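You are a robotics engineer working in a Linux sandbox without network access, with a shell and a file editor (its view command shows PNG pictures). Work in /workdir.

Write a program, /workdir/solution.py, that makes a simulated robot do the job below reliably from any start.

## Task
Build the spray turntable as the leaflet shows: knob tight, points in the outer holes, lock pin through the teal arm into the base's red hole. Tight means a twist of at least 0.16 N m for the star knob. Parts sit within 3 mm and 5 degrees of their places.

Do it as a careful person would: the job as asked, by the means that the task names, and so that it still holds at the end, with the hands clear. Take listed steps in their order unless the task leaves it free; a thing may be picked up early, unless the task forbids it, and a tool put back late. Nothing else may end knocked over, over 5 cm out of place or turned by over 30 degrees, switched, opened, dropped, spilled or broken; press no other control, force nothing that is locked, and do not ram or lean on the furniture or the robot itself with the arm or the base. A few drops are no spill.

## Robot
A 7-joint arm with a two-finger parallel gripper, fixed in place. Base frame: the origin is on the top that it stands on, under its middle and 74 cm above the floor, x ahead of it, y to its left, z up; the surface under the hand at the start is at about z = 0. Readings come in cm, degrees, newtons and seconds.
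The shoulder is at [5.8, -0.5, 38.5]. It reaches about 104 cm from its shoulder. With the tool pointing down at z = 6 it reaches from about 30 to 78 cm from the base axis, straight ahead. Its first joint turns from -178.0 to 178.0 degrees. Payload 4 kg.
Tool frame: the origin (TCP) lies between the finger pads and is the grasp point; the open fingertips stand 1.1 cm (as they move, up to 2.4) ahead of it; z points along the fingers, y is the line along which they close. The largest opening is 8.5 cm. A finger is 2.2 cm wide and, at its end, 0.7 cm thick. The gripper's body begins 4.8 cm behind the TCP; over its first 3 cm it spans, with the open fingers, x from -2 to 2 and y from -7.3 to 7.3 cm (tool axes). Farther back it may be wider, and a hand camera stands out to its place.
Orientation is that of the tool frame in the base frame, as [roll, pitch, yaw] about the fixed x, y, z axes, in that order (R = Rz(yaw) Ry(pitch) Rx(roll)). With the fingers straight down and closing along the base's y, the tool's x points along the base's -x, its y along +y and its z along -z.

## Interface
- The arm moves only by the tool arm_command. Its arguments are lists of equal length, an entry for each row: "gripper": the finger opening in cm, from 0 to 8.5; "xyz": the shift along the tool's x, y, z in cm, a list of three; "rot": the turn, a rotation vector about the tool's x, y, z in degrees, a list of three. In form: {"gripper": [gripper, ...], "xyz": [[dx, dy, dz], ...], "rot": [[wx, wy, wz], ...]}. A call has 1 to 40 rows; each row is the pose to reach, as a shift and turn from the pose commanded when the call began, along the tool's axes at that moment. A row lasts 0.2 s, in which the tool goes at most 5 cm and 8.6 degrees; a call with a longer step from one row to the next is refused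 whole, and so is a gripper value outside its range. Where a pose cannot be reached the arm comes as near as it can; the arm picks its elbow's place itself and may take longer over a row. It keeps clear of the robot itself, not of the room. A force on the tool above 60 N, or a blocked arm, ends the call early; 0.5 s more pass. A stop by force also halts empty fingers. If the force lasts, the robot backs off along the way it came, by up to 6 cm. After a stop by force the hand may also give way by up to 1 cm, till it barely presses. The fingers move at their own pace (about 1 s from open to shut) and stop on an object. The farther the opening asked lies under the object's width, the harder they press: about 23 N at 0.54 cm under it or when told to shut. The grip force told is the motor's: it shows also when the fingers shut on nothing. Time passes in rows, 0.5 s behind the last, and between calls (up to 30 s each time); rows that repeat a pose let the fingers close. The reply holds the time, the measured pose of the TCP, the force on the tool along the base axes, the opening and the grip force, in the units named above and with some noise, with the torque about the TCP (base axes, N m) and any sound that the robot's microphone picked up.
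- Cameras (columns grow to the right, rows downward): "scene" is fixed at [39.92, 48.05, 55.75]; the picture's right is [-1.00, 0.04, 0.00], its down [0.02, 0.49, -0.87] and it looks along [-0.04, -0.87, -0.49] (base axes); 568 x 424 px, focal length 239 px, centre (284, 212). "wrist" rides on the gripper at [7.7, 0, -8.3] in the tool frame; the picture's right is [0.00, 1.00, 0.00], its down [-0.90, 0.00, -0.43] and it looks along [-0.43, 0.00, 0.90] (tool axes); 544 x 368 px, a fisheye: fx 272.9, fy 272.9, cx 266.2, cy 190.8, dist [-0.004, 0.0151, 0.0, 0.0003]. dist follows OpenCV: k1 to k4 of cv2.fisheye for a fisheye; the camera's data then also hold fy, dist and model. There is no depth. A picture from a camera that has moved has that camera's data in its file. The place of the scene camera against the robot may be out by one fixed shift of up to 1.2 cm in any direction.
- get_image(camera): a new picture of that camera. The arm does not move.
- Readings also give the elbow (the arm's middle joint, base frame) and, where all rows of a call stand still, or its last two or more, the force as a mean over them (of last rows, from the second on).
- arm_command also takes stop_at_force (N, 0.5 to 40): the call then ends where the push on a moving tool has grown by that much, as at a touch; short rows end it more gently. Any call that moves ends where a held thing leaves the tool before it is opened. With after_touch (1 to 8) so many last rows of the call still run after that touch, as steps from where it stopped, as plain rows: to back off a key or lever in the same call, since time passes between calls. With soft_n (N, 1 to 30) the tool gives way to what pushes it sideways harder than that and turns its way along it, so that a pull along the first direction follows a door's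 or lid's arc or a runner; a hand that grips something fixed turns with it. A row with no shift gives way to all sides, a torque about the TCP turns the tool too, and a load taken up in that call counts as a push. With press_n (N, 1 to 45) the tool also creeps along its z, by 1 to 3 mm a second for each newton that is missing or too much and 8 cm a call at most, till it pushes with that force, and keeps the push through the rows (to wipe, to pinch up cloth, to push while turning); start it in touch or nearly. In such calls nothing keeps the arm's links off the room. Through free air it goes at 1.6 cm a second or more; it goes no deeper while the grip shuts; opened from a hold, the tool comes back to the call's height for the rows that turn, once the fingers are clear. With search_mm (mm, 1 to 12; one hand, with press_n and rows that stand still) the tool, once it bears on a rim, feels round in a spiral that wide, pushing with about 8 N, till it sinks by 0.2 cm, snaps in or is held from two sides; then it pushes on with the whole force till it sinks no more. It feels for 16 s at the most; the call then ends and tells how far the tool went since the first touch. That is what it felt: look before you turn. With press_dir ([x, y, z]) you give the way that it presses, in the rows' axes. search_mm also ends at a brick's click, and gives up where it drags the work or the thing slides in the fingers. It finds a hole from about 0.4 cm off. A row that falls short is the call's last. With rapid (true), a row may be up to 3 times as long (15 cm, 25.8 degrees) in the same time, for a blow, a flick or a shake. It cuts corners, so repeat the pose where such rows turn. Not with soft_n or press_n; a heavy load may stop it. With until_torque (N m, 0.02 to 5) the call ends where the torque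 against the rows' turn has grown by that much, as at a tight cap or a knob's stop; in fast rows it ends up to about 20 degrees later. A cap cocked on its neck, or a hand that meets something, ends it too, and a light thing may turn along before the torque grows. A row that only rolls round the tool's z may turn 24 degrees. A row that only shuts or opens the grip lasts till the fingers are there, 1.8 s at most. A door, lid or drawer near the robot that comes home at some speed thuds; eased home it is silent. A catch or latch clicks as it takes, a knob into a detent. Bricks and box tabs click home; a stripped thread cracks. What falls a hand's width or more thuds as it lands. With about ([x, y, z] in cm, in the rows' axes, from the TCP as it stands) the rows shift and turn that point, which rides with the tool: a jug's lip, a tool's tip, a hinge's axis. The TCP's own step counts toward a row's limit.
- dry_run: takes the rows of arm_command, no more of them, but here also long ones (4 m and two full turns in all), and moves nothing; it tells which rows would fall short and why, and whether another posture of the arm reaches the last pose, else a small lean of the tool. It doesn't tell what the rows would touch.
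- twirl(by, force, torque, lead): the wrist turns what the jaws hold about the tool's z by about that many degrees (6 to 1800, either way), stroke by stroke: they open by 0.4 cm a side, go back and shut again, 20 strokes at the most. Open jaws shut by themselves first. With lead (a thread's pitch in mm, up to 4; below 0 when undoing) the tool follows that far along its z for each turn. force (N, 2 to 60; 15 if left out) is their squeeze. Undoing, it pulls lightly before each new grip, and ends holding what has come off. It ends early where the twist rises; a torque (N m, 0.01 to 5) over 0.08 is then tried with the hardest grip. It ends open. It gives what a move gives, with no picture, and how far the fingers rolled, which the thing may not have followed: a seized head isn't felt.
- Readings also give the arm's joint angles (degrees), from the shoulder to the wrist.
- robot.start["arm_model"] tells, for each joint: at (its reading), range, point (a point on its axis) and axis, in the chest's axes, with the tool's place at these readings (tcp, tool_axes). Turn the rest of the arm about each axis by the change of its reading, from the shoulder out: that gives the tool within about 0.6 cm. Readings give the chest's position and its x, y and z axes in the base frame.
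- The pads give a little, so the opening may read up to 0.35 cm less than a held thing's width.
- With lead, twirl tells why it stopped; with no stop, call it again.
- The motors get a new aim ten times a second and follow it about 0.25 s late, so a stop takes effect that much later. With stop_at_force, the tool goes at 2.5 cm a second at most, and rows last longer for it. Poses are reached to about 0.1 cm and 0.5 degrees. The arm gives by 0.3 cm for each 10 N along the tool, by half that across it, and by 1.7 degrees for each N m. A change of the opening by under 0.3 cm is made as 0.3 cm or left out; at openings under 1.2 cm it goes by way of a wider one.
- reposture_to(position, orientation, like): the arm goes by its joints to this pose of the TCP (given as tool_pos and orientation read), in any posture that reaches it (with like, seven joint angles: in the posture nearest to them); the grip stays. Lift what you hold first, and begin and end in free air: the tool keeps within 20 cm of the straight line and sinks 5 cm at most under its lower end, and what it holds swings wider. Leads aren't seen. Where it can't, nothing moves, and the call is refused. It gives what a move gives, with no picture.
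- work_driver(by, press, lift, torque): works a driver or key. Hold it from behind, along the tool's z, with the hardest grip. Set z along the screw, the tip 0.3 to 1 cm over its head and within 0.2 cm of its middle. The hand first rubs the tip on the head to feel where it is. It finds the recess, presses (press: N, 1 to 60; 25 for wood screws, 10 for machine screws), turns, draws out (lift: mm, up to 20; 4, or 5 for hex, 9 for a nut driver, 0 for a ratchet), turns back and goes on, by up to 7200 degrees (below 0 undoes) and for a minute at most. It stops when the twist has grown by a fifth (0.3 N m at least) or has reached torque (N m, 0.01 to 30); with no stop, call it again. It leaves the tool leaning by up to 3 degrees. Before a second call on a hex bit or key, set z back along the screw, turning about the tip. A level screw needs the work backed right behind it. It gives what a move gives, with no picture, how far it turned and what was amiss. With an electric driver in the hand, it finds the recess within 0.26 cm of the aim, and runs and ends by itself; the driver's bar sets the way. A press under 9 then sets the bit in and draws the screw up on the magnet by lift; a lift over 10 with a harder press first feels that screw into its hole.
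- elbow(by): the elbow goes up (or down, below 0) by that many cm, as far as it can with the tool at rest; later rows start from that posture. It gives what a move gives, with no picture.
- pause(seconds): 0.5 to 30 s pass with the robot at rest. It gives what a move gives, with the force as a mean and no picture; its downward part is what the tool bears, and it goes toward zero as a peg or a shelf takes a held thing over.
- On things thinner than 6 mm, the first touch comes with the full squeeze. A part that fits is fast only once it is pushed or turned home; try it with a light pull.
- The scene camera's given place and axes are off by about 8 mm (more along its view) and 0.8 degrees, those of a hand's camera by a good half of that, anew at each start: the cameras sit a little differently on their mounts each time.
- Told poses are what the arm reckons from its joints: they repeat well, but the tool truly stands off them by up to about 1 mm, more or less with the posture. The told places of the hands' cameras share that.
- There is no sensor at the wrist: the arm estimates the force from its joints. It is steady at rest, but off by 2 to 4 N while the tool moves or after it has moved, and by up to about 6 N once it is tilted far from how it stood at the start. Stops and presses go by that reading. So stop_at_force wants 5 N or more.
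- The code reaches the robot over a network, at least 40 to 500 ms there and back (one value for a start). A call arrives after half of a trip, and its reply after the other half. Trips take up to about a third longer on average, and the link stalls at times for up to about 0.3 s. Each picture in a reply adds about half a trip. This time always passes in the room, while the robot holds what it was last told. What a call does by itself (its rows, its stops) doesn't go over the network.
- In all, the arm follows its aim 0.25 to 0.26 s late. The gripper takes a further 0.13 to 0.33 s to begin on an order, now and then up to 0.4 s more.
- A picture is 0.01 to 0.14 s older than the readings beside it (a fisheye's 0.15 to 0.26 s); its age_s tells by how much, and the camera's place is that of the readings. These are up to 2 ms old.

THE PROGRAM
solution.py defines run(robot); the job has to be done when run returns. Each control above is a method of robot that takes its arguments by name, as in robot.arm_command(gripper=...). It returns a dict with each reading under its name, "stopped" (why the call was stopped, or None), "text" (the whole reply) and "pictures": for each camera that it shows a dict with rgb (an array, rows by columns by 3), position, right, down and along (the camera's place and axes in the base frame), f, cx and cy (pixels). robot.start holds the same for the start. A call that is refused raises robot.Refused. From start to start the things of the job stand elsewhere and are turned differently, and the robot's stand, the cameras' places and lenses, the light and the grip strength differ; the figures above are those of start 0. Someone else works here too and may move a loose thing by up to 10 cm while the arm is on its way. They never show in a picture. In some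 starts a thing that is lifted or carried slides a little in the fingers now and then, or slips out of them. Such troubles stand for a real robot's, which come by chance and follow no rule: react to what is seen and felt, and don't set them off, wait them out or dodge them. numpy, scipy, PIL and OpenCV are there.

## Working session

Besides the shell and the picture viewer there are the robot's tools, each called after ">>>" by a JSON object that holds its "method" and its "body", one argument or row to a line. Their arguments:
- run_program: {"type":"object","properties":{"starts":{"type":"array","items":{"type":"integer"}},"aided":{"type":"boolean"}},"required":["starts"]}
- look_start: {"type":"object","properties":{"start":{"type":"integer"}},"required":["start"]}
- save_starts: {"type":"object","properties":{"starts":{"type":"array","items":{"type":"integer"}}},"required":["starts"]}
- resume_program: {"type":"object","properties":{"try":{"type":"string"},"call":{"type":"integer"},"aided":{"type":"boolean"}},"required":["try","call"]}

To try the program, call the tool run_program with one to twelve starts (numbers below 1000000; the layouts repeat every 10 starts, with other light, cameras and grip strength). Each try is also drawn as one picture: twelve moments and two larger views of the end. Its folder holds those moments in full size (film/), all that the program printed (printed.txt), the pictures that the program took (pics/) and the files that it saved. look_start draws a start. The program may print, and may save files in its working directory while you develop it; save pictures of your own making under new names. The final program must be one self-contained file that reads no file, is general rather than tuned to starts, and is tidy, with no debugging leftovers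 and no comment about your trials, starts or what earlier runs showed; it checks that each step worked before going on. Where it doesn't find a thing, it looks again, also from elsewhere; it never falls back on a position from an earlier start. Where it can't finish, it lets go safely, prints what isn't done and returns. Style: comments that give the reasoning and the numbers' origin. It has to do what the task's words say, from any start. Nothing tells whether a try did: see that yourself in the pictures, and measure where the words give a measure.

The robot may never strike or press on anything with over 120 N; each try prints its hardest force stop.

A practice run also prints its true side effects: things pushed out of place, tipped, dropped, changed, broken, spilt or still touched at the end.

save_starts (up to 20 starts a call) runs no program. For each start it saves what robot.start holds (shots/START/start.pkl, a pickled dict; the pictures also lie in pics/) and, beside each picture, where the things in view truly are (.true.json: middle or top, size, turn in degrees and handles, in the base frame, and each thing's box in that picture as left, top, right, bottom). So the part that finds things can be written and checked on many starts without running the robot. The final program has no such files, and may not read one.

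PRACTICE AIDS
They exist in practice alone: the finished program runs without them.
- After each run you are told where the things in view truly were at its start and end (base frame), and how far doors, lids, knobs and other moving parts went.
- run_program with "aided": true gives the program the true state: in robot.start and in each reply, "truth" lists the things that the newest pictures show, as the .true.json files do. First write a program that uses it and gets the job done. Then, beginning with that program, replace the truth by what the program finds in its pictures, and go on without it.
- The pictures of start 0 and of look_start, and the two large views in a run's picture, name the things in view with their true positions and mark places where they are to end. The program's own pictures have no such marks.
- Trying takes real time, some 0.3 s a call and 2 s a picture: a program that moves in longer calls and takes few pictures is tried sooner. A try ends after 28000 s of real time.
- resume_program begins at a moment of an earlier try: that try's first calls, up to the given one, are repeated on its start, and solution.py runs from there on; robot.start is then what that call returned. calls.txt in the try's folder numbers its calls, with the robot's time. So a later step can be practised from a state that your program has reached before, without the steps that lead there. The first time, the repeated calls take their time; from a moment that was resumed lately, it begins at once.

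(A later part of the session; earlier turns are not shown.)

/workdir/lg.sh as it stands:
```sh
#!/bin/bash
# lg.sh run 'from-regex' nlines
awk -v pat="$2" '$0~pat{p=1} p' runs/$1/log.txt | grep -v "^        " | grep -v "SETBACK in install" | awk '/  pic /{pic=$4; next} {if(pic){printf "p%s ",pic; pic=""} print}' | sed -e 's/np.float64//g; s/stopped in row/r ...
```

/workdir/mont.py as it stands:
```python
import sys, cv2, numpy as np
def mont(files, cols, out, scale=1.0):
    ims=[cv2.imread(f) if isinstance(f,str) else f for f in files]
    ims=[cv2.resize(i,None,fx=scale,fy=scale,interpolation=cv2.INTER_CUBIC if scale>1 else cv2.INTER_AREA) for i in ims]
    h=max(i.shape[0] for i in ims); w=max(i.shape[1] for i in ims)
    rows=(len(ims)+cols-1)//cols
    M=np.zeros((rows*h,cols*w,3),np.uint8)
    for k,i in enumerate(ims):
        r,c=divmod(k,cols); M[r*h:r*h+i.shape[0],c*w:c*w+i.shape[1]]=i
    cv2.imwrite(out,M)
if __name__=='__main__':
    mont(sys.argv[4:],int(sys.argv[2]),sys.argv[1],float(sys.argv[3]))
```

```bash
cd /workdir; tail -n +331 src/e_job.py
```

```text
        self.arm.set_jaws(2.4)
        # Fingertips 3 cm over the table meet the sheet when the TCP is 0.4 cm behind its lower edge.
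        if self.travel(moved(leaflet, 3.5, up=5.4, turn=turn) for turn in (0, 180)):
            start = self.arm.pose
            self.arm.move(start - [*(3.9 + min(2 - gap, 3.2)) * level(leaflet[3]), 0, 0], touch=20)
            self.arm.move(start)
            self.survey()

    def deliveries(self, thing, hand, hold, seats):
        """Ways on which a thing, so held, gets to one of the seats, as (way, seat, fall)."""
        for landing, seat, fall in self.bench.landings(thing, hold, seats, thing is self.load)[:10]:
            ways = self.bench.routes(hand, landing, thing.model.width, thing, hold, self.home())
            for way in itertools.islice(ways, 3):
                yield way, seat, fall

    def plan(self, thing, seats, barred):
        """A way to a grip from which the thing can be taken to one of the seats, and its hold; or None.
        The kinds of hold that fit none of the seats are added to the barred ones."""
        tried = collections.Counter()
        for hand, hold in self.bench.grips(thing, barred):
            # Grips that hold the thing alike land alike: a few of each kind are enough.
            kind = kind_of(hold)
            tried[kind] += 1
            if kind in barred or tried[kind] > 3:
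                continue
            if not self.bench.landings(thing, hold, seats):
                barred.add(kind)
                continue
            approach = None
            for onward, _, _ in self.deliveries(thing, hand, hold, seats):
                approach = approach or next(filter(self.arm.reaches, itertools.islice(
                    self.routes(self.arm.pose, hand, thing), 3)), None)
                if not approach:
                    break
                if self.arm.reaches(approach + onward):
                    return approach, hold
            if len(tried.keys() - barred) > 60:
                break

    def berths(self, thing, seats):
        """Places on the table from which a part can be taken to one of the seats, if it can't as it lies."""
        here, barred, berths = thing.pose, set(), []
        if (thing.model in BARS or abs(here[4]) > 45) and not self.plan(thing, seats, barred):
            for pose in itertools.islice(self.bench.berths(thing), 900):
                thing.pose = pose
                if self.plan(thing, seats, barred):
                    berths.append(Seat(Thing(None, pose), pose[2], -0.5, 0.3, turn=0))
                thing.pose = here
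                if len(berths) == 6:
                    break
        return berths

    def pick(self, thing, seats):
        model = thing.model
        for _ in range(5):
            way, hold = self.plan(thing, seats, set()) or (None, None)
            if way:
                thing.pose = carried(way[-1], hold)
                self.arm.jaws = model.width + SPARE
                self.arm.move(*way[:-1])
                if self.spot(thing) < 0.6:
                    break
            elif not self.nudge(thing):
                self.mistakes.append((model, thing.pose))
                thing.lose()
                raise Setback(f"there is no way to take the {model.name} to its place from where it lies")
        else:
            raise Setback(f"no grip on the {model.name} stands a closer look")
        # The last looks come when the fingertips are just above the thing.
        rise = 0.8 + model.bite + (model.width / 2 if abs(thing.pose[4]) > 45 else model.skin[:, 2].max())
        for _ in range(3):
            self.arm.move(moved(hand_for(thing.pose, hold), up=rise))
            if self.spot(thing) < 0.3:
                break
        else:
            raise Setback(f"the {model.name} is not found twice in the same place")
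        grip = hand_for(thing.pose, hold)
        self.arm.move(moved(grip, up=rise))
        # A ring that lies flat on its ground is so low that the fingertips have to brush that ground.
        sink = 0.22 * (model in RINGS and self.bench.gaps(grip[None], hand_skin(model.width), thing).min() < 0.2)
        if self.lower(moved(grip, up=-sink), 10) > 0.25 + sink:
            raise Setback(f"the fingers met something beside the {model.name}")
        self.arm.set_jaws(0)
        width = self.arm.opening
        if abs(width - model.width) > (0.2 if model in RINGS else 0.5):
            self.arm.set_jaws(min(max(model.width, width) + SPARE, 8.5))
            raise Setback(f"the jaws shut to {width:.1f} cm, which is not the {model.name}'s width")
        self.load, self.source = thing, Seat(Thing(None, thing.pose), thing.pose[2], 4.0, 0.3, turn=0)
        self.grasp = self.hold = hold_of(self.arm.pose, thing.pose) * [1, 0, 1, 0, 1]

    def nudge(self, thing):
        """Push a part that the fingers can't get round into the open; tell whether there was a way."""
        self.arm.jaws = 0
        for entry, start, end in itertools.islice(self.bench.pushes(thing), 40):
            for way in itertools.islice(self.routes(self.arm.pose, entry), 3):
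                if self.arm.reaches(way + [start, end]):
                    self.arm.move(*way)
                    # If a close look shows it otherwise, it may not need the push at all.
                    if self.spot(thing) < 0.6:
                        self.arm.move((entry + start) / 2)
                        if self.lower(start, 10) < 0.25:
                            self.arm.move(end, touch=10)
                            thing.pose = thing.pose + (self.arm.pose - start) * [1, 1, 0, 0, 0]
                        self.arm.move(start, entry)
                    return True
        return False

    def check_grip(self):
        if self.arm.opening < self.load.model.width - 0.9:
            thing, self.load = self.load, None
            thing.pose = carried(self.arm.pose, self.hold)
            # Lost right over its seat, it may have fallen into place.
            if self.unchecked and apart(thing.pose, self.unchecked[1].pose(0)) > 3:
                self.unchecked = None
            thing.lose()
            raise Setback(f"the {thing.model.name} has left the fingers")

    def deliver(self, seats):
        """Carry the load over one of the seats, put it in and let go."""
        thing = self.load
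        # After two misses the pictures are taken to be a little off, and the aim is varied.
        for aside in ((0, 0), (0, 0), (-0.12, 0), (0.12, 0), (0, 0.12), (0, -0.12)):
            way, seat, fall = next((option for option in self.deliveries(thing, self.arm.pose, self.hold, seats)
                                    if self.arm.reaches(option[0])), (None, None, None))
            if way is None:
                raise Setback(f"there is no way to the {thing.model.name}'s place with this grip")
            self.unchecked = (thing, seat) if seat.anchor.model else None
            self.arm.move(*way[:-1])
            hand = self.line_up(seat, carried(way[-1], self.hold)[3], fall)
            if hand is not None:
                hand, above = moved(hand, *aside), self.arm.pose[2]
                self.arm.move(at_height(hand, above - 2.5 * bool(seat.along)))
                if (self.lock if seat is self.lock_hole else self.insert)(hand) and self.straighten(seat):
                    self.let_go()
                    # A hand that leans steeply may only get out the way that it came.
                    if not any(self.routes(self.arm.pose, self.home())):
                        self.arm.move(*way[-2:0:-1])
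                    return
                self.arm.move(at_height(self.arm.pose, above))
                self.look()
        raise Setback(f"the {thing.model.name} doesn't go in")

    def line_up(self, seat, heading, fall):
        """Bring the load just over its seat. Returns the hand's pose for letting go, or None if
        the load has slid so far that the way has to be planned anew."""
        planned = self.hold
        # From lower down a peg would hide its hole.
        hover = seat.mouth + (3.2 if seat.along else 0.7) - self.load.model.skin[:, 2].min()
        for round_ in range(4):
            # The load and its seat are measured in one picture, so that the arm's own errors cancel.
            self.track(seat, self.look())
            above, hand = (hand_for(at_height(seat.pose(heading), z), self.hold) for z in (hover, seat.height + fall))
            if (np.abs(self.hold - planned) > [0.5, 1, 0.5, 9, 5]).any() or np.isinf(strain(hand, 1.5)):
                return None
            if round_ and (np.abs(wrap(above - self.arm.pose)) < [0.15, 0.15, 0.9, 3, 3]).all():
                break
            self.arm.move(above)
        return hand

    def insert(self, hand):
        """Lower the load into its seat; tell whether it went all the way."""
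        if self.lower(hand) < 0.25:
            return True
        # The notches catch at two heights. An arm is gripped off its middle, so a firm push would tip it.
        # The long pin would only pivot in the pads: it has to be aimed anew.
        for _ in range(0 if self.load.model is PIN else 3):
            self.arm.feel_in(3 if self.load.model in BARS else 8)
            if self.lower(at_height(self.arm.pose, hand[2])) < 0.25:
                return True
        return False

    def straighten(self, seat):
        """An arm that catches pivots in the pads and lets the hand go on down, which only a picture
        shows. If it is a little askew, level it and push it home; tell whether it then lies right."""
        if self.load.model not in BARS or not seat.anchor.model:
            return True
        self.look()
        x, y, z, heading, lean = self.load.pose
        if 1.5 < abs(lean) < 6:
            self.lower(hand_for(np.array([x, y, seat.height, heading, 0]), self.hold), 10)
            self.look()
        return abs(self.load.pose[4]) < 3 and self.load.pose[2] < seat.height + 0.3

    def lock(self, hand):
        """Put the pin through the teal arm, swing the cross with it and feel for the red hole."""
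        through = hand[2] + DISC_TOP + 0.5 - (carried(hand, self.hold)[2] - PIN_DROP)
        if not self.insert(at_height(hand, through)):
            return False
        start, axis = at_height(self.arm.pose, through), self.base.pose
        pin, swung = carried(start, self.hold)[:3] - axis[:3], 0
        off = wrap(axis[3] - self.teal.pose[3])

        def swing(angle):
            return start + [*(Rotation.from_euler("z", angle, degrees=True).apply(pin) - pin), 0, 0]

        # The pin's tip finds the hole from 0.15 cm off, which is 1.6 degrees of the cross.
        for angle in off + 2.5 * np.array([0, 1, -1, 2, -2, 3, -3, 4, -4, 5, -5]):
            self.arm.move(*map(swing, np.linspace(swung, angle, int(abs(angle - swung) / 8) + 2)), touch=12)
            for bar in (self.teal, self.wood):
                bar.pose = moved(bar.pose, turn=angle - swung)
            swung = angle
            if self.lower(at_height(self.arm.pose, hand[2])) < 0.4:
                return True
            self.arm.move(at_height(self.arm.pose, through))
        return False

    def let_go(self):
        thing, self.load = self.load, None
        thing.pose = carried(self.arm.pose, self.hold)
        self.arm.set_jaws(thing.model.width + SPARE - 0.3)
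        self.arm.move(moved(self.arm.pose, up=max(4, CARRY + 2.5 - self.arm.pose[2])))

    def put_back(self):
        """Return the load to where it came from, or else set it down on a free spot of the table."""
        try:
            self.deliver([self.source])
        except Setback:
            if self.load:
                self.set_down()
        self.unchecked = None

    def set_down(self):
        self.rise()
        skin = self.skin()
        spots = [self.base.pose[:3] + distance * level(side) for distance in (16, 24, 32) for side in range(0, 360, 30)]
        hands = np.array([[*spot, bearing(spot) + turn, 0] for spot in spots for turn in (0, 45, -45, 90, -90)])
        hands[:, 2] -= skin[:, 2].min()
        free = (self.bench.gaps(hands, skin, self.load)[:, 1:].min(1) > 1.5) & np.isfinite(strain(hands))
        if not self.travel(moved(hand, up=CARRY) for hand in hands[free]):
            raise Setback(f"there is no room to set the {self.load.model.name} down")
        self.lower(at_height(self.arm.pose, hands[0, 2]))
        self.let_go()

    # The steps -------------------------------------------------------------------------------

    def accept(self):
        """The part that left the hand at a seat, if it is seen to sit there."""
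        (thing, seat), known = self.unchecked, self.unchecked[0].pose
        thing.seat, thing.pose = seat, seat.pose((thing.last_seen if known is None else known)[3])
        good = False
        try:
            good = self.confirm(thing)
            self.unchecked = None
        finally:
            if not good:
                thing.seat = None
                thing.lose()
        if not good:
            raise Setback(f"the {thing.model.name} is not seen in its place")
        return thing

    def install(self, model, seats):
        seats = [seat for seat in seats if all(thing.seat is not seat for thing in self.fitted())]
        loose = [thing for thing in self.all(model) if not thing.seat]
        # The bare hub looks much like a race: a part is only looked for in its seat if it is nowhere else.
        if not self.load and (not self.unchecked or all(
                thing.pose is not None and apart(thing.pose, self.unchecked[1].pose(0)) > 3 for thing in loose)):
            # A point that lies needs the most room to be put in, so it gets the first choice.
            thing = min(loose, key=lambda thing: (
                np.inf if thing.pose is None else apart(thing.pose, self.base.pose) - abs(thing.pose[4])))
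            if thing.pose is None:
                self.seek(thing)
            for _ in range(2):
                berths = self.berths(thing, seats)
                if not berths:
                    break
                self.pick(thing, berths)
                self.deliver(berths)
            self.pick(thing, seats)
        if self.load:
            self.deliver(seats)
        return self.accept()

    def tighten(self):
        """Take the knob anew, squarely, and turn it until the twist rises."""
        knob = self.knob
        self.arm.jaws = KNOB.width + SPARE
        # This grip is deep enough for the knob's whole way down the thread.
        height = KNOB_TIGHT - KNOB.bite + tip_reach(KNOB.width)
        grip = np.array([*self.base.pose[:2], height, bearing(self.base.pose), 0])
        if not self.travel([moved(grip, up=4)]):
            raise Setback("there is no way to the knob")
        self.track_turntable([self.look()])
        grip[:2] = self.base.pose[:2]
        self.arm.move(moved(grip, up=4))
        if self.lower(grip, 10) > 0.25:
            raise Setback("the fingers met something beside the knob")
        for _ in range(8 * 360 // STROKE):
            self.arm.move(moved(grip, turn=STROKE / 2))
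            if self.arm.twist(STROKE, TWIST, PITCH):
                break
        else:
            raise Setback("the knob turns without getting tight")
        self.arm.move(moved(self.arm.pose, up=4.5))
        knob.seat = Seat(self.base, KNOB_TIGHT, STUD_TOP)
        if not self.confirm(knob):
            raise Setback("the knob is not down on the washer")
        return knob

    def recover(self, attempt):
        if self.load:
            try:
                self.check_grip()
            except Setback as trouble:
                print(f"  {trouble}")
        self.rise()
        if self.load and attempt % 2:
            self.put_back()
        self.survey(attempt)

    def persist(self, name):
        for attempt in range(ATTEMPTS):
            try:
                if attempt:
                    self.recover(attempt - 1)
                self.done[name] = self.steps[name]()
                return
            except Setback as trouble:
                print(f"{name}: {trouble}")
        raise Setback(f"{name} failed {ATTEMPTS} times")

    def build(self):
        self.begin()
        self.make_room()
        for _ in range(2):
            for name in self.steps:
                if name not in self.done:
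                    self.persist(name)
            # The pin and the points only stand in their holes: a last look shows that they still do.
            views = self.survey()
            for name, thing in list(self.done.items()):
                if thing.model in (PIN, POINT) and not (self.sits(thing, views) or self.confirm(thing)):
                    thing.seat = None
                    thing.lose()
                    del self.done[name]
            if len(self.done) == len(self.steps):
                return

    def withdraw(self):
        """End with an empty hand, clear of the work."""
        if self.load:
            self.rise()
            self.put_back()
        if self.leaflet.pose is not None and self.arm.pose[2] < 30:
            self.rise()
            self.travel([self.home()])


def run(robot):
    job = Job(robot)
    for part in (job.build, job.withdraw):
        try:
            part()
        except Setback as trouble:
            print(f"Stopped: {trouble}.")
    left = [name for name in job.steps if name not in job.done]
    print("Not done: " + ", ".join(left) + "." if left else "The turntable is built.")
```

```bash
cd /workdir; cat t77.py; cat tw.py; cat dev/hook.py; ls runs | tail -30; ./lg.sh 033_start219 'lock pin' 120 200 | grep -v -e " dry " -e " elbow {" | head -120
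```

```text
exec(open('tw.py').read())
ims=[]
for n in (48,49,50,53,55,56):
    j,v,tr=state('031_start202',n)
    p=carried(v.hand,j.hold) if j.hold is not None else None
    u,w=v.project(to_world(v.hand,[[0,0,-6]])[0]).astype(int); im=v.picture['rgb'][...,::-1]
    ims.append(im[max(w-70,0):w+110,u-80:u+80].copy())
mont(ims,3,'v/crop.png',2.8)
import pickle,glob,time,sys
for f in ('a_shapes','b_vision','c_ways','d_arm','e_job'): exec(open(f'src/{f}.py').read())
from mont import mont
np.set_printoptions(precision=2,suppress=True,linewidth=170)
_s=open('tv.py').read(); exec(_s[_s.index('NAMES='):])
class _R:
    start={}; Refused=KeyError
def state(run,n):
    r=ld(f'runs/{run}/{n:03d}.pkl'); d=r['dev']; j=Job(_R()); j.mount=d['mount']; j.arm.reading={'opening':d['opening']}
    k=0
    for t,(name,p,seat) in zip(j.bench.things,d['things']):
        t.pose=p
        if seat: t.seat=Seat(j.base,p[2],8.1) if t.model not in (TEAL,WOOD) else Seat(j.base if t.model is TEAL else j.teal,5.4,8.1,turn=0 if t.model is TEAL else 90)
    j.hold=d['hold']; j.loadname=d['load']
    return j,j.view(r['pictures']['wrist'],d['opening']),truth(r.get('truth',[]))


# ---- development hook (not part of the final program) ----
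import pickle, time, traceback
np.set_printoptions(precision=2, suppress=True, linewidth=200)
_NAMES={'turntable base':(BASE,-4.1),'lower cross arm':(TEAL,0),'upper cross arm':(WOOD,0),'bearing race':(RACE,0),'roller cage':(CAGE,0),'nylon washer':(NYLON,0),'star knob':(KNOB,.8),'lock pin':(PIN,2.7),'painting point':(POINT,-.7),'point block':(BLOCK,-1.2),'bearing board':(BOARD,-.8)}
class _D: truth=[]; n=0; calls=0; job=None; t0=time.time(); f=None; t=0
def _log(*a):
    if _D.f is None: _D.f=open('log.txt','w',buffering=1)
    print('%4.0f c%d'%(_D.t,_D.calls),*a,file=_D.f)
def _err(model,pose):
    if pose is None: return 'none'
    c=[t for t in _D.truth if _NAMES.get(t['name'],[0])[0] is model]
    if not c: return str(pose)
    t=min(c,key=lambda t:np.linalg.norm(np.array(t['centre'])-pose[:3]))
    e=pose[:3]-_NAMES[t['name']][1]*axes(pose)[:,2]-t['centre']
    return f"{pose} err{e}"+(f" a{(pose[3]-t['yaw']+model.period/2)%model.period-model.period/2:.1f}" if model.period>60 else '')+f" tilt{t.get('tilt')}"
class _Robot:
    def __init__(s,r): s.r=r; s.start=r.start; s.Refused=r.Refused
    def __getattr__(s,name):
        def f(**kw):
            _D.calls+=1
            try: r=getattr(s.r,name)(**kw)
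            except s.r.Refused as e: _log('REFUSED',name,e); raise
            _D.t=r.get('time_s',_D.t)
            if name=='get_image':
                _D.n+=1; _D.truth=r.get('truth',[]); j=_D.job
                r['dev']=dict(mount=j.mount,opening=j.arm.opening,load=j.load and j.load.model.name,hold=j.hold,things=[(t.model.name,t.pose,bool(t.seat)) for t in j.bench.things])
                pickle.dump(r,open('%03d.pkl'%_D.n,'wb')); _log('  pic',_D.n)
            elif name=='dry_run':
                if 'short' in r['text']: _log('  dry',r['text'][:150])
            else:
                extra=[l[:170] for l in r['text'].split('\n') if not l.startswith(('hardest','stops so','time_s','tool_pos','orient','contact_f','moment','opening','finger_f','joint','elbow','chest','mean force'))]
                if extra or name!='arm_command' or 'stop_at_force' in kw or 'press_n' in kw:
                    _log('  ',name[:5],{k:v for k,v in kw.items() if k in('stop_at_force','press_n','by')},r['tool_pos'],'F',r['contact_force'],'o',r['opening'],np.round(r['joint angles']).astype(int),extra or '')
                _D.side=max(getattr(_D,'side',0),abs((r['elbow']-SHOULDER)@level(posture(pose_of(r['tool_pos'],Rotation.from_euler('xyz',r['orientation'],degrees=True).as_matrix()@AS_TOOL))[0]+90)))
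            return r
        return f
def _wrap(cls,name,after):
    old=getattr(cls,name)
    def f(self,*a,**k):
        t=time.process_time()
        try: r=old(self,*a,**k)
        except Setback as e: _log('SETBACK in',name,e); raise
        if r is None and name=='plan' or r==[] and name=='berths' if not isinstance(r,(np.ndarray,np.generic)) else False: return r
        _log(name,after(self,r,*a),'(%.0fs)'%(time.process_time()-t) if time.process_time()-t>2 else ''); return r
    setattr(cls,name,f)
_wrap(Job,'take_stock',lambda s,r,*a:'mount %s\n'%s.mount+'\n'.join('        %s %s'%(t.model.name,_err(t.model,t.pose)) for t in s.bench.things[1:] if not t.seat))
_wrap(Job,'spot',lambda s,r,t:f'{t.model.name} {r:.2f} '+_err(t.model,t.pose))
_wrap(Job,'measure_hold',lambda s,r,v:f's{r:.2f} {s.hold} '+_err(s.load.model,s.load.pose))
_wrap(Job,'track',lambda s,r,seat,v:_err(seat.anchor.model,seat.anchor.pose) if seat.anchor.model else '')
_wrap(Job,'plan',lambda s,r,t,*a:f'{t.model.name} hand {r[0][-1]} hold {r[1]} n{len(r[0])}' if r else 'noplan')
_wrap(Job,'berths',lambda s,r,t,*a:f'{[b.anchor.pose for b in r]}')
_wrap(Job,'pick',lambda s,r,*a:f'{s.hold} o{s.arm.opening}')
_wrap(Job,'insert',lambda s,r,hand:f'{r} {s.arm.pose-hand} hand {hand}')
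_wrap(Job,'straighten',lambda s,r,seat:f'{r} {s.load.pose}' if s.load.model in BARS else '')
_wrap(Job,'nudge',lambda s,r,t:f'{r} {t.pose}')
_wrap(Job,'seek',lambda s,r,t:_err(t.model,t.pose))
_wrap(Job,'make_room',lambda s,r:f'{s.leaflet.pose}')
_wrap(Job,'confirm',lambda s,r,t:f'{t.model.name} {r} '+_err(t.model,t.pose))
_wrap(Job,'persist',lambda s,r,name:('=================== '+name+' elbow %.0f'%_D.side,setattr(_D,'side',0))[0])
_wrap(Job,'put_back',lambda s,r:'')
_wrap(Job,'sits',lambda s,r,t,v:f'{t.model.name} {r} share {_D.fit[1]:.2f} {_D.fit[0]-t.seat.pose(t.pose[3])}')
_fit=fit
def fit(*a,**k):
    _D.fit=_fit(*a,**k); return _D.fit
_init=Job.__init__
def _init2(s,robot): _init(s,robot); _D.job=s
Job.__init__=_init2
_run=run
def run(robot):
    _run(_Robot(robot)); print('real %.0f'%(time.time()-_D.t0))
029_start113
029_start115
029_start132
029_start134
030_start72
031_start200
031_start201
031_start202
031_start203
031_start204
031_start205
031_start206
031_start207
031_start208
031_start209
031_start211
031_start217
032_start202
033_start202
033_start212
033_start213
033_start214
033_start215
033_start216
033_start218
033_start219
033_start220
033_start221
033_start222
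033_start227
 22 c12 make_room [ 28.6 -30.83 0. 405.85 0. ] 
 22 c14 plan bearing race hand [ 66.64 -20.77 3.26 270. -0. ] hold [ 0. 0. -1.46 0. -0. ] n6 
p4 38 c17 spot bearing race 0.16 [ 66.52 -20.88 1.8 270. 0. ] err[0.02 0.12 0. ] tilt0 
p5 40 c19 spot bearing race 0.02 [ 66.51 -20.88 1.8 270. -0. ] err[0.01 0.12 0. ] tilt0 
 45 c21 arm_c {'stop_at_force': 10} [66.48, -20.87, 3.23] F [0.3, 0.7, 0.6] o 5.33 [-16 69 7 59 -8 52 -66] 
 47 c22 pick [ 0.01 0. -1.43 -0. 0.1 ] o3.92 
p6 52 c26 measure_hold s0.77 [ 0.02 0.04 -1.43 0. -0.5 ] [ 44.45 -17.85 10.35 -30.22 -0.88] err[ 0.05 0.15 -0.05] tilt1 
 52 c26 track [ 44.38 -17.84 -0. 53.93 -0. ] err[ 0.08 0.16 -0. ] a0.9 tilt0 
p7 53 c28 measure_hold s0.90 [ 0.06 0.02 -1.41 0. -0.79] [ 44.42 -17.83 9.06 -29.73 0.02] err[0.12 0.07 0.06] tilt1 
 53 c28 track [ 44.39 -17.87 0. 54.18 -0. ] err[0.09 0.13 0. ] a1.2 tilt0 
 58 c30 arm_c {'stop_at_force': 7} [44.3, -17.85, 5.51] F [-1.1, 0.8, 0.5] o 3.92 [-29 49 -6 112 13 19 -16] 
 58 c30 insert True [ -0.01 -0. -0.05 -359.7 -0.39] hand [ 44.31 -17.85 5.56 330. 0.79] 
 58 c30 straighten 
p8 61 c33 track [ 44.37 -17.87 0. 54. -0. ] err[0.07 0.13 0. ] a1.0 tilt0 
 61 c33 sits bearing race True share 0.78 [-0.02 0.02 0.02 0. 0. ] 
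 61 c33 confirm bearing race True [ 44.37 -17.87 3.4 -29.7 0. ] err[0.07 0.03 0. ] tilt0 
 61 c33 persist =================== lower bearing race elbow 5 
 61 c35 plan roller cage hand [ 73.59 -29.04 3.29 270. 10. ] hold [ -0.23 0. -1.42 0. -10. ] n6 
p9 66 c38 spot roller cage 0.27 [ 73.34 -29.18 1.85 270. -0. ] err[ 0.04 0.12 -0.05] tilt0 
p10 68 c40 spot roller cage 0.03 [ 73.34 -29.22 1.85 270. 0. ] err[ 0.04 0.08 -0.05] tilt0 
 73 c42 arm_c {'stop_at_force': 10} [73.34, -29.23, 3.03] F [-1.8, 1.2, 0.1] o 5.0 [-17 83 13 26 -4 68 -70] 
 75 c43 pick [ -0.27 -0. -1.35 0. -10.3 ] o3.85 
p11 81 c47 measure_hold s0.91 [ -0.29 0.01 -1.37 -0. -10.31] [ 44.42 -17.69 10.56 -29.94 0.04] err[ 0.02 0.11 -0.04] tilt0 
 81 c47 track [ 44.36 -17.89 0. 53.9 -0. ] err[0.06 0.11 0. ] a0.9 tilt0 
p12 82 c49 measure_hold s0.90 [ -0.28 0.01 -1.37 -0. -10.17] [ 44.28 -17.92 9.1 -29.96 0.18] err[ 0.08 0.08 -0. ] tilt0 
 82 c49 track [ 44.36 -17.85 0. 54.03 -0. ] err[0.06 0.15 0. ] a1.0 tilt0 
 87 c51 arm_c {'stop_at_force': 7} [44.39, -17.9, 6.18] F [-3.3, -0.8, 2.5] o 3.75 [-23 46 1 122 16 1 -22] 
 87 c51 insert True [ -0. -0.02 0.03 -360.04 0.13] hand [ 44.39 -17.88 6.15 330. 10.17] 
 87 c51 straighten 
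p13 90 c54 track [ 44.39 -17.87 0. 53.92 -0. ] err[0.09 0.13 0. ] a0.9 tilt0 
 90 c54 sits roller cage True share 0.96 [ 0.11 -0.07 0.27 -0. 0. ] 
 90 c54 confirm roller cage True [ 44.39 -17.87 3.85 -30.04 0. ] err[ 0.09 0.13 -0.05] tilt0 
 90 c54 persist =================== roller cage elbow 2 
 90 c56 plan bearing race hand [ 74.59 -21.95 3.27 270. 5. ] hold [-0.11 0. -1.46 0. -5. ] n6 
p14 96 c59 spot bearing race 0.20 [ 74.41 -22.07 1.8 270. -0. ] err[0.01 0.13 0. ] tilt0 
p15 98 c61 spot bearing race 0.01 [ 74.42 -22.07 1.8 270. -0. ] err[0.02 0.13 0. ] tilt0 
 102 c63 arm_c {'stop_at_force': 10} [74.46, -22.03, 3.26] F [0.3, 1.2, 1.4] o 5.28 [-14 81 10 29 -6 69 -72] 
 104 c64 pick [-0.1 -0. -1.51 -0. -4.9 ] o3.92 
p16 109 c68 measure_hold s0.76 [-0.04 0.01 -1.49 0. -5.54] [ 44.55 -17.78 10.42 -30.35 -0.54] err[0.05 0.12 0.02] tilt1 
 109 c68 track [ 44.4 -17.87 0. 54.06 -0. ] err[0.1 0.13 0. ] a1.1 tilt0 
p17 110 c70 measure_hold s0.77 [-0.05 0.03 -1.5 0. -5.46] [ 44.34 -17.87 9.05 -29.87 -0.16] err[0.04 0.13 0.05] tilt1 
 110 c70 track [ 44.36 -17.86 0. 53.93 -0. ] err[0.06 0.14 0. ] a0.9 tilt0 
 116 c72 arm_c {'stop_at_force': 7} [44.28, -17.82, 6.56] F [-0.3, 1.4, 2.3] o 3.92 [-27 46 -3 117 14 11 -19] 
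 116 c72 insert True [ 0.02 0.02 0.01 -359.92 0.14] hand [ 44.26 -17.84 6.55 330. 5.46] 
 116 c72 straighten 
p18 118 c75 track [ 44.38 -17.87 0. 53.93 -0. ] err[0.08 0.13 0. ] a0.9 tilt0 
 118 c75 sits bearing race True share 0.82 [ 0.08 -0.04 0.17 0. -0. ] 
 118 c75 confirm bearing race True [ 44.38 -17.87 4.3 -29.92 0. ] err[0.08 0.13 0. ] tilt0 
 118 c75 persist =================== upper bearing race elbow 3 
 118 c77 plan teal arm hand [ 54.51 -43.19 2.46 307.21 0. ] hold [ 4. 0. -1.56 0. -0. ] n6 
 118 c79 plan teal arm hand [ 54.51 -43.19 2.46 307.21 0. ] hold [ 4. 0. -1.56 0. -0. ] n6 
p19 123 c82 spot teal arm 0.04 [ 56.91 -46.41 0.9 307.3 -0. ] err[0.11 0.09 0. ] a0.3 tilt0 
p20 125 c84 spot teal arm 0.04 [ 56.87 -46.41 0.9 307.32 -0. ] err[0.07 0.09 0. ] a0.3 tilt0 
 129 c86 arm_c {'stop_at_force': 10} [54.41, -43.22, 2.43] F [-1.4, 2.3, 2.6] o 5.33 [-44 71 -4 56 5 54 -13] 
 131 c87 pick [ 4.01 0. -1.53 -0. 0.2 ] o4.0 
p21 139 c92 measure_hold s1.00 [ 4.08 0.01 -1.55 -0.06 -0.11] [ 44.39 -17.8 10.4 54.09 -0.06] err[0.09 0.1 0. ] a0.1 tilt0 
 139 c92 track [ 44.4 -17.83 0. 53.91 -0. ] err[0.1 0.17 0. ] a0.9 tilt0 
p22 140 c94 measure_hold s1.00 [ 4.07 0. -1.56 -0.05 -0.09] [ 44.44 -17.84 9.73 53.6 0.3 ] err[0.04 0.16 0.03] a0.6 tilt0 
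 140 c94 track [ 44.38 -17.86 0. 53.94 -0. ] err[0.08 0.14 0. ] a0.9 tilt0 
 146 c96 arm_c {'stop_at_force': 7} [42.0, -21.15, 6.93] F [0.2, 2.6, 3.5] o 4.0 [-36 47 -8 112 17 22 69] 
 146 c96 insert True [ 0.01 0.01 -0.02 -0.09 -0.09] hand [ 41.99 -21.16 6.95 53.99 0.09] 
p23 146 c97 measure_hold s0.86 [ 4.09 0. -1.53 -0.05 -0.01] [ 44.42 -17.81 5.41 53.83 0.08] err[0.02 0.19 0.01] a-0.2 tilt0 
 146 c97 straighten True [ 44.42 -17.81 5.41 53.83 0.08] 
p24 148 c100 track [ 44.37 -17.85 0. 53.94 -0. ] err[0.07 0.15 0. ] a0.9 tilt0 
 148 c100 sits teal arm True share 0.99 [ 0.04 0.02 -0.02 -0.11 -0. ] 
 148 c100 confirm teal arm True [ 44.42 -17.81 5.4 53.82 -0. ] err[ 0.02 0.19 -0. ] a-0.2 tilt0 
 148 c100 persist =================== teal arm elbow 10 
 148 c102 plan wooden arm hand [ 26.25 -1.38 2.73 320.17 -15. ] hold [-3.53 0. -2.84 0. 15. ] n6 
 148 c104 plan wooden arm hand [ 26.25 -1.38 2.73 320.17 -15. ] hold [-3.53 0. -2.84 0. 15. ] n6 
p25 154 c107 spot wooden arm 0.09 [ 23.09 1.19 0.9 320.11 0. ] err[ 0.09 -0.01 -0. ] a0.1 tilt0 
p26 156 c109 spot wooden arm 0.02 [ 23.07 1.21 0.9 320.09 -0. ] err[ 0.07 0.01 -0. ] a0.1 tilt0 
 160 c111 arm_c {'stop_at_force': 10} [26.28, -1.38, 2.74] F [-0.7, 0.7, 3.3] o 5.35 [-19 54 -7 138 -30 1 5] 
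 162 c112 pick [-3.52 -0. -2.84 -0. 14.8 ] o4.0 
p27 168 c116 measure_hold s0.97 [-3.5 0.01 -2.88 0.05 15.29] [ 44.43 -17.79 10.45 -36.08 0.58] err[ 0.13 0.11 -0.05] a-0.1 tilt1 
 168 c116 track [ 44.47 -17.87 5.4 53.91 -0. ] err[ 0.07 0.13 -0. ] a-0.1 tilt0 
p28 169 c118 measure_hold s0.98 [-3.51 0.01 -2.88 0.07 15.29] [ 44.5 -17.87 9.66 -36.07 0.21] err[ 0.1 0.03 -0.04] a-0.1 tilt0 
 169 c118 track [ 44.48 -17.92 5.4 53.87 -0. ] err[ 0.08 0.08 -0. ] a-0.1 tilt0 
 173 c120 arm_c {'stop_at_force': 7} [47.77, -20.34, 8.49] F [-0.2, 1.8, -0.7] o 4.0 [-19 55 14 86 -16 56 4] ["row 13: TOUCH
 178 c121 arm_c {'press_n': 3} [47.74, -20.36, 7.12] F [-0.2, 2.0, 1.3] o 4.0 [-20 58 14 84 -16 57 4] ['the tool went since the first touch: [-0.05, -0.01, -1.35]', 'row 5: it sank and bears again, or
 180 c122 arm_c {'stop_at_force': 7} [47.71, -20.39, 7.27] F [0.0, 1.9, -1.5] o 4.0 [-20 58 14 84 -16 57 4] 
 180 c122 insert True [ -0.11 -0.01 0.01 -359.78 -1.41] hand [ 47.82 -20.38 7.26 323.81 -15.29] 
p29 180 c123 measure_hold s0.91 [-3.53 0. -2.84 0.09 14.54] [ 44.37 -17.89 5.57 -35.85 -2.17] err[ 0.07 0.11 -0.03] a0.1 tilt2 
 181 c124 arm_c {'stop_at_force': 10} [47.73, -20.34, 7.31] F [0.2, 1.6, -0.8] o 4.0 [-20 56 14 87 -16 54 5] 
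p30 181 c125 measure_hold s0.97 [-3.52 0.01 -2.83 0.09 14.53] [ 44.44 -17.88 5.47 -35.89 -0.14] err[ 0.14 0.12 -0.03] a0.1 tilt0 
 181 c125 straighten True [ 44.44 -17.88 5.47 -35.89 -0.14] 
p31 184 c128 track [ 44.44 -17.92 5.4 54.28 -0. ] err[ 0.14 0.08 -0. ] a0.3 tilt0 
 184 c128 sits wooden arm True share 1.00 [ 0.01 0.03 -0.06 -0.17 -0. ] 
 184 c128 confirm wooden arm True [ 44.44 -17.92 5.4 324.28 0. ] err[ 0.14 0.08 -0. ] a0.3 tilt0 
 184 c128 persist =================== wooden arm elbow 4 
 184 c130 plan nylon washer hand [ 65.54 -27.9 3.54 285. -0. ] hold [ 0. 0. -1.74 0. -0. ] n6 
p32 187 c132 spot nylon washer 0.07 [ 65.48 -27.95 1.8 285. 0. ] err[0.08 0.15 0. ] tilt0 
p33 189 c134 spot nylon washer 0.08 [ 65.44 -28.02 1.8 285. -0. ] err[0.04 0.08 0. ] tilt0 
 193 c136 arm_c {'stop_at_force': 10} [65.42, -28.03, 3.58] F [-1.1, 1.7, 1.5] o 5.75 [-16 72 23 55 -27 58 -36] 
 195 c137 pick [-0.01 0. -1.81 0. -0.1 ] o4.35 
p34 199 c141 measure_hold s0.92 [-0.04 0.02 -1.84 -0. -0.18] [ 44.3 -17.89 9.89 -29.95 -0.48] err[ 0.1 0.11 -0.01] tilt0 
 199 c141 track [ 44.36 -17.94 0. 53.94 -0. ] err[0.06 0.06 0. ] a0.9 tilt0 
p35 201 c143 measure_hold s0.95 [-0.03 0.01 -1.84 0. -0.08] [ 44.39 -17.96 9.02 -29.94 0.04] err[0.09 0.14 0.02] tilt0 
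 201 c143 track [ 44.37 -17.87 0. 53.94 -0. ] err[0.07 0.13 0. ] a0.9 tilt0 
 205 c145 arm_c {'stop_at_force': 7} [44.35, -17.87, 8.59] F [0.3, 0.4, 0.5] o 4.35 [-18 45 10 112 -16 24 10] 
 205 c145 insert True [ -0.04 0.03 -0.05 -359.9 0.02] hand [ 44.39 -17.9 8.64 330. 0.08] 
 205 c145 straighten 
p36 207 c148 track [ 44.39 -17.89 0. 53.94 -0. ] err[0.09 0.11 0. ] a0.9 tilt0 
 207 c148 sits nylon washer True share 0.81 [ 0.01 0.03 -0.02 0. -0. ] 
 207 c148 confirm nylon washer True [ 44.39 -17.89 6.5 -29.9 0. ] err[0.09 0.01 0. ] tilt0 
 207 c148 persist =================== nylon washer elbow 6 
 207 c150 plan star knob hand [37.69 18.66 5.95 78.62 0. ] hold [ 0. 0. -1.35 0. 0. ] n6 
p37 213 c153 spot star knob 0.09 [37.68 18.57 4.6 78.89 0. ] err[-0.02 0.07 -0. ] tilt0 
p38 215 c155 spot star knob 0.02 [37.7 18.58 4.6 79.08 0. ] err[ 0. 0.08 -0. ] tilt0 
 219 c157 arm_c {'stop_at_force': 10} [37.69, 18.59, 5.92] F [-0.3, 1.3, 1.2] o 5.95 [ 27 46 -5 122 18 12 31] 
 220 c158 pick [-0.01 -0. -1.34 -0. 0.2 ] o4.67 
p39 226 c162 measure_hold s1.00 [-0.03 0.01 -1.36 -0. 0.29] [ 44.4 -17.8 11.71 -29.93 0.34] err[0.1 0.1 0.01] tilt0 
 226 c162 track [ 44.39 -17.87 0. 53.94 -0. ] err[0.09 0.13 0. ] a0.9 tilt0 
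p40 228 c164 measure_hold s1.00 [-0.03 0.01 -1.36 -0. 0.37] [ 44.4 -17.82 11.05 -29.91 -0.01] err[0.1 0.08 0.05] tilt0 
 228 c164 track [ 44.38 -17.88 0. 53.94 -0. ] err[0.08 0.12 0. ] a0.9 tilt0 
 231 c166 arm_c {'stop_at_force': 7} [44.36, -17.9, 11.14] F [1.3, 1.6, -0.2] o 4.67 [-18 42 11 111 -15 29 10] ["row 7: TOUCH
 231 c166 insert True [ -0.05 0.01 -0.02 -359.9 -0.03] hand [ 44.41 -17.91 11.16 330. -0.37] 
 231 c166 straighten 
p41 234 c169 track [ 44.37 -17.86 0. 53.94 -0. ] err[0.07 0.14 0. ] a0.9 tilt0 
 234 c169 sits star knob True share 0.97 [-0.03 0.02 -0.05 -1.17 0. ] 
```

```bash
cd /workdir; ./lg.sh 033_start219 'tightening the knob' 150 190 | grep -v -e " dry " -e " elbow {" -e straighten | head -90
```

```text
 495 c229 persist =================== tightening the knob elbow 7 
 495 c231 plan lock pin hand [32.08 16.61 8.5 30. 0. ] hold [ 0. 0. -1.4 0. 0. ] n7 
p44 503 c235 spot lock pin 0.08 [32.03 16.67 7.1 30. 0. ] err[ 0.03 0.07 -0. ] tilt0 
p45 505 c237 spot lock pin 0.01 [32.03 16.66 7.1 30. 0. ] err[ 0.03 0.06 -0. ] tilt0 
 509 c239 arm_c {'stop_at_force': 10} [32.04, 16.67, 8.51] F [1.0, 1.9, 1.9] o 3.15 [ 31 40 -2 133 7 7 -9] 
 510 c240 pick [-0.02 -0. -1.41 -0. 0.1 ] o1.75 
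p46 516 c244 measure_hold s0.50 [ 0.04 0.14 -1.4 0. 2.96] [ 47.58 -13.18 16.2 14.76 3.06] err[0.32 0.26 1.01] tilt1 
 516 c244 track [ 44.4 -17.83 5.4 54.16 -0. ] err[ 0.1 0.17 -0. ] a0.2 tilt0 
p47 518 c246 measure_hold s0.74 [ 0.28 0.07 -1.88 -0. -6.91] [ 47.82 -13.34 15.68 14.77 -9.96] err[0.17 0.14 0.52] tilt3 
 518 c246 track [ 44.38 -17.83 5.4 54.14 -0. ] err[ 0.08 0.17 -0. ] a0.1 tilt0 
p48 520 c249 measure_hold s0.72 [ 0.3 0.06 -1.86 -0. -6.05] [ 47.69 -13.37 16.25 30.26 0.72] err[0.12 0.14 0.55] tilt6 
 520 c249 track [ 44.36 -17.85 5.4 54.07 -0. ] err[ 0.06 0.15 -0. ] a0.1 tilt0 
p49 522 c251 measure_hold s0.75 [ 0.31 0.07 -1.87 -0. -5.36] [ 47.56 -13.32 16.17 29.76 0.89] err[0.1 0.2 0.57] tilt6 
 522 c251 track [ 44.35 -17.84 5.4 54.05 -0. ] err[ 0.05 0.16 -0. ] a0.0 tilt0 
 525 c253 arm_c {'stop_at_force': 7} [47.32, -13.67, 15.07] F [0.1, 1.5, 1.7] o 1.75 [-29 37 -11 111 5 29 46] ["row 5: TOUCH
 525 c253 insert False [ 0.12 0.02 4.54 0.18 -0.16] hand [ 47.2 -13.69 10.53 30. 5.36] 
p50 526 c255 measure_hold s0.67 [ 0.19 0.14 -1.85 -0. -6.25] [ 47.47 -13.37 16.12 30.12 -0.97] err[-0.07 0.11 0.52] tilt5 
p51 528 c258 measure_hold s0.76 [ 0.3 0.06 -1.85 -0. -5.78] [ 47.78 -13.4 16.19 30.14 0.75] err[0.11 0.12 0.59] tilt6 
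 528 c258 track [ 44.36 -17.88 5.4 53.77 -0. ] err[ 0.06 0.12 -0. ] a-0.2 tilt0 
p52 529 c260 measure_hold s0.61 [ 0.21 0.09 -1.83 -0. -5.05] [ 47.46 -13.43 16.27 29.82 0.65] err[-0.01 0.18 0.57] tilt5 
 529 c260 track [ 44.31 -17.85 5.4 53.74 -0. ] err[ 0.01 0.15 -0. ] a-0.3 tilt0 
 532 c262 arm_c {'stop_at_force': 7} [47.23, -13.7, 15.02] F [0.3, 0.2, 2.0] o 1.75 [-29 37 -11 111 5 29 46] ["row 5: TOUCH
 532 c262 insert False [ 0.04 0.04 4.51 -0.19 -0.05] hand [ 47.19 -13.74 10.51 30. 5.05] 
p53 534 c264 measure_hold s0.66 [ 0.23 0.11 -1.85 -0. -6.68] [ 47.5 -13.42 16.16 29.73 -1.57] err[-0.07 0.04 0.56] tilt5 
p54 536 c267 measure_hold s0.81 [ 0.29 0.05 -1.87 -0. -6.21] [ 47.64 -13.44 16.24 30.26 0.15] err[0.04 0.06 0.54] tilt6 
 536 c267 track [ 44.35 -17.89 5.4 53.74 -0. ] err[ 0.05 0.11 -0. ] a-0.3 tilt0 
p55 537 c269 measure_hold s0.57 [ 0.31 0.09 -1.85 -0. -6.4 ] [ 47.65 -13.39 16.24 29.76 -0.05] err[0.05 0.11 0.54] tilt7 
 537 c269 track [ 44.35 -17.87 5.4 53.74 -0. ] err[ 0.05 0.13 -0. ] a-0.3 tilt0 
 540 c271 arm_c {'stop_at_force': 7} [47.31, -13.78, 15.05] F [-0.6, 1.2, 2.0] o 1.75 [-31 37 -12 112 4 28 48] ["row 5: TOUCH
 540 c271 insert False [ 0.01 -0.06 4.55 -0.08 0.4 ] hand [ 47.3 -13.72 10.5 30. 6.4 ] 
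p56 541 c273 measure_hold s0.76 [ 0.29 0.06 -1.85 -0. -7.07] [ 47.74 -13.38 16.19 29.89 -0.38] err[0.02 0.11 0.59] tilt7 
p57 544 c276 measure_hold s0.72 [ 0.3 0.06 -1.86 -0. -6.3 ] [ 47.6 -13.43 16.16 29.9 0.39] err[0.01 0.08 0.56] tilt7 
 544 c276 track [ 44.33 -17.87 5.4 53.38 -0. ] err[ 0.03 0.13 -0. ] a0.4 tilt0 
p58 545 c278 measure_hold s0.65 [ 0.26 0.12 -1.85 -0. -7.92] [ 47.58 -13.46 16.24 30.41 -1.21] err[-0.07 0.11 0.54] tilt7 
 545 c278 track [ 44.31 -17.87 5.4 53.4 -0. ] err[ 0.01 0.13 -0. ] a0.4 tilt0 
 548 c280 arm_c {'stop_at_force': 7} [47.17, -13.68, 15.04] F [-0.3, 0.6, 1.9] o 1.75 [-32 37 -13 113 4 26 48] ["row 5: TOUCH
 548 c280 insert False [ 0.02 0.03 4.54 -0.13 -0.22] hand [ 47.15 -13.71 10.5 30. 7.92] 
p59 549 c282 measure_hold s0.59 [ 0.29 0.1 -1.84 -0. -7.59] [ 47.57 -13.33 16.19 29.88 0.14] err[-0.02 0.07 0.49] tilt8 
p60 551 c285 measure_hold s0.59 [ 0.25 0.11 -1.86 -0. -7.71] [ 47.56 -13.47 16.18 29.88 0.01] err[-0.04 0.03 0.58] tilt8 
 551 c285 track [ 44.34 -17.9 5.4 53.52 -0. ] err[ 0.04 0.1 -0. ] a0.5 tilt0 
p61 553 c287 measure_hold s0.65 [ 0.25 0.06 -1.86 -0. -7.17] [ 47.68 -13.44 16.26 29.89 0.57] err[0.01 0.08 0.56] tilt8 
 553 c287 track [ 44.35 -17.87 5.4 53.5 -0. ] err[ 0.05 0.13 -0. ] a0.5 tilt0 
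 556 c289 arm_c {'stop_at_force': 7} [47.39, -13.87, 15.05] F [0.0, 0.2, 2.2] o 1.75 [-32 37 -13 112 4 27 48] ["row 5: TOUCH
 556 c289 insert False [ 0.09 -0.02 4.53 0.37 0.03] hand [ 47.3 -13.85 10.52 30. 7.17] 
p62 557 c291 measure_hold s0.56 [ 0.28 0.11 -1.86 -0. -7.03] [ 47.67 -13.48 16.16 29.89 0.23] err[-0.02 0.03 0.56] tilt8 
p63 565 c299 measure_hold s0.59 [ 0.29 0.08 -1.86 -0. -6.11] [ 44.91 -17.96 33.22 -25.27 3.74] err[0.07 0.06 0.53] tilt10 
p64 570 c303 measure_hold s0.73 [ 0.28 0.06 -1.87 -0. -6.57] [ 44.81 -17.35 33.23 34.72 3.52] err[0.05 0.05 0.54] tilt10 
p65 576 c307 measure_hold s0.63 [ 0.29 0.1 -1.87 -0. -6.08] [ 44.58 -18.4 33.18 -85.12 3.82] err[-0. 0.12 0.48] tilt10 
 576 c307 take_stock mount [-0.4 -0.29 0.34 -0.35 0.12 -0.05]
p66 587 c311 measure_hold s0.66 [ 0.28 0.07 -1.86 -0. -6.33] [ 47.72 -13.52 16.28 29.92 -0.12] err[0.12 0.08 0.48] tilt7 
 587 c311 track [ 44.35 -17.87 5.4 52.93 -0. ] err[ 0.05 0.13 -0. ] a-0.1 tilt0 
p67 588 c313 measure_hold s0.66 [ 0.26 0.09 -1.86 -0. -6.86] [ 47.64 -13.43 16.18 29.93 -0.64] err[0.01 0.06 0.48] tilt7 
 588 c313 track [ 44.34 -17.87 5.4 52.95 -0. ] err[ 0.04 0.13 -0. ] a-0.0 tilt0 
 591 c315 arm_c {'stop_at_force': 7} [47.4, -13.82, 15.03] F [0.5, 0.4, 2.6] o 1.75 [-35 38 -19 112 13 28 39] ["row 5: TOUCH
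 591 c315 insert False [ 0.12 -0.02 4.51 -0.1 -0.16] hand [ 47.28 -13.8 10.52 30. 6.86] 
p68 592 c317 measure_hold s0.74 [-0.01 -0.02 -2.21 -0. -0.56] [ 47.55 -13.68 15.78 29.89 6.17] err[0.1 0.07 0.19] tilt7 
p69 595 c320 measure_hold s0.74 [ 0. -0. -2.22 -0. -0.47] [ 47.67 -13.42 16.15 15.13 0.39] err[ 0.09 -0.01 0.15] tilt2 
 595 c320 track [ 44.34 -17.87 5.4 52.83 -0. ] err[ 0.04 0.13 -0. ] a-0.2 tilt0 
p70 596 c322 measure_hold s0.73 [-0. -0.01 -2.22 -0. -0.56] [ 47.69 -13.4 16.24 15.15 -0.2 ] err[ 0.08 -0.01 0.14] tilt2 
 596 c322 track [ 44.37 -17.85 5.4 52.84 -0. ] err[ 0.07 0.15 -0. ] a-0.2 tilt0 
 600 c324 arm_c {'stop_at_force': 7} [47.75, -13.51, 15.04] F [1.3, 0.9, 3.6] o 1.75 [-26 38 -11 108 12 34 23] ["row 6: TOUCH
 600 c324 insert False [ 0.08 -0.04 4.12 0.1 0.34] hand [ 47.67 -13.47 10.92 15. 0.56] 
p71 601 c326 measure_hold s0.74 [ 0. 0.01 -2.21 -0. -0.31] [ 47.79 -13.46 16.18 15.04 0.37] err[0.11 0.05 0.18] tilt2 
p72 603 c329 measure_hold s0.70 [-0. 0. -2.22 -0. -0.36] [ 47.66 -13.49 16.25 14.55 -0.17] err[0.15 0.01 0.15] tilt2 
 603 c329 track [ 44.34 -17.84 5.4 53.05 -0. ] err[ 0.04 0.16 -0. ] a0.0 tilt0 
p73 605 c331 measure_hold s0.65 [ 0.01 0. -2.2 -0. -0.03] [ 47.65 -13.38 16.25 15.05 0.3 ] err[0.16 0.12 0.15] tilt1 
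 605 c331 track [ 44.36 -17.85 5.4 53.03 -0. ] err[ 0.06 0.15 -0. ] a0.0 tilt0 
 608 c333 arm_c {'stop_at_force': 7} [47.67, -13.47, 15.07] F [-0.2, 1.7, 1.8] o 1.75 [-26 38 -11 107 12 35 23] ["row 6: TOUCH
 608 c333 insert False [0.13 0.02 4.17 0.1 0.27] hand [ 47.54 -13.49 10.9 15. 0.03] 
p74 609 c335 measure_hold s0.71 [-0. 0. -2.21 -0. -0.37] [ 47.6 -13.43 16.19 15.05 -0.16] err[ 0.19 -0.03 0.09] tilt2 
p75 612 c338 measure_hold s0.76 [-0.01 0.01 -2.21 -0. -0.57] [ 47.64 -13.47 16.17 15.03 -0.39] err[0.12 0.02 0.17] tilt2 
 612 c338 track [ 44.35 -17.85 5.4 53.22 -0. ] err[ 0.05 0.15 -0. ] a0.2 tilt0 
p76 613 c340 measure_hold s0.74 [-0.03 -0.01 -2.23 -0. -0.67] [ 47.66 -13.51 16.25 15.06 0.15] err[ 0.16 -0.01 0.15] tilt2 
 613 c340 track [ 44.36 -17.88 5.4 53.24 -0. ] err[ 0.06 0.12 -0. ] a0.2 tilt0 
 616 c342 arm_c {'stop_at_force': 7} [47.85, -13.34, 15.05] F [0.7, 0.9, 0.9] o 1.75 [-26 38 -11 107 11 35 22] ["row 6: TOUCH
 616 c342 insert False [ 0.08 0.09 4.12 -0.4 -0.17] hand [ 47.77 -13.43 10.93 15. 0.67] 
p77 617 c344 measure_hold s0.70 [-0.02 -0. -2.21 -0. -1.02] [ 47.76 -13.29 16.22 14.68 -0.38] err[0.15 0. 0.12] tilt2 
p78 620 c347 measure_hold s0.73 [ 0. 0.01 -2.21 -0. -0.12] [ 47.65 -13.47 16.19 15.18 1.02] err[0.2 0.04 0.09] tilt2 
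 620 c347 track [ 44.36 -17.87 5.4 53.29 -0. ] err[ 0.06 0.13 -0. ] a0.3 tilt0 
p79 621 c349 measure_hold s0.73 [-0.02 -0.01 -2.22 -0. -0.85] [ 47.7 -13.46 16.17 15.18 -0.71] err[0.17 0.04 0.07] tilt2 
 621 c349 track [ 44.36 -17.88 5.4 53.3 -0. ] err[ 0.06 0.12 -0. ] a0.3 tilt0 
 624 c351 arm_c {'stop_at_force': 7} [47.61, -13.36, 15.05] F [-0.2, 0.6, 2.4] o 1.75 [-26 38 -11 108 11 34 23] ["row 6: TOUCH
 624 c351 insert False [ 0.01 -0.01 4.13 -0.3 -0.05] hand [ 47.6 -13.35 10.92 15. 0.85] 
p80 626 c353 measure_hold s0.73 [-0.02 -0.02 -2.22 -0. -0.63] [ 47.57 -13.42 16.15 14.74 0.19] err[ 0.18 -0.01 0.15] tilt2 
p81 628 c356 measure_hold s0.76 [-0.02 -0.02 -2.22 -0. -0.53] [ 47.64 -13.35 16.21 14.75 0.3 ] err[0.16 0.06 0.11] tilt2 
 628 c356 track [ 44.36 -17.87 5.4 53.32 -0. ] err[ 0.06 0.13 -0. ] a0.3 tilt0 
p82 629 c358 measure_hold s0.74 [-0.02 0. -2.21 -0. -0.55] [ 47.68 -13.45 16.22 15.15 -0.1 ] err[0.17 0.05 0.12] tilt2 
 629 c358 track [ 44.39 -17.87 5.4 53.28 -0. ] err[ 0.09 0.13 -0. ] a0.3 tilt0 
 635 c360 arm_c {'stop_at_force': 7} [47.76, -13.57, 10.89] F [-0.1, 2.0, 0.6] o 1.75 [-24 43 -9 108 12 29 22] 
 635 c360 insert True [ 0.05 0.01 -0.02 -0.2 0.15] hand [ 47.71 -13.58 10.91 15. 0.55] 
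```

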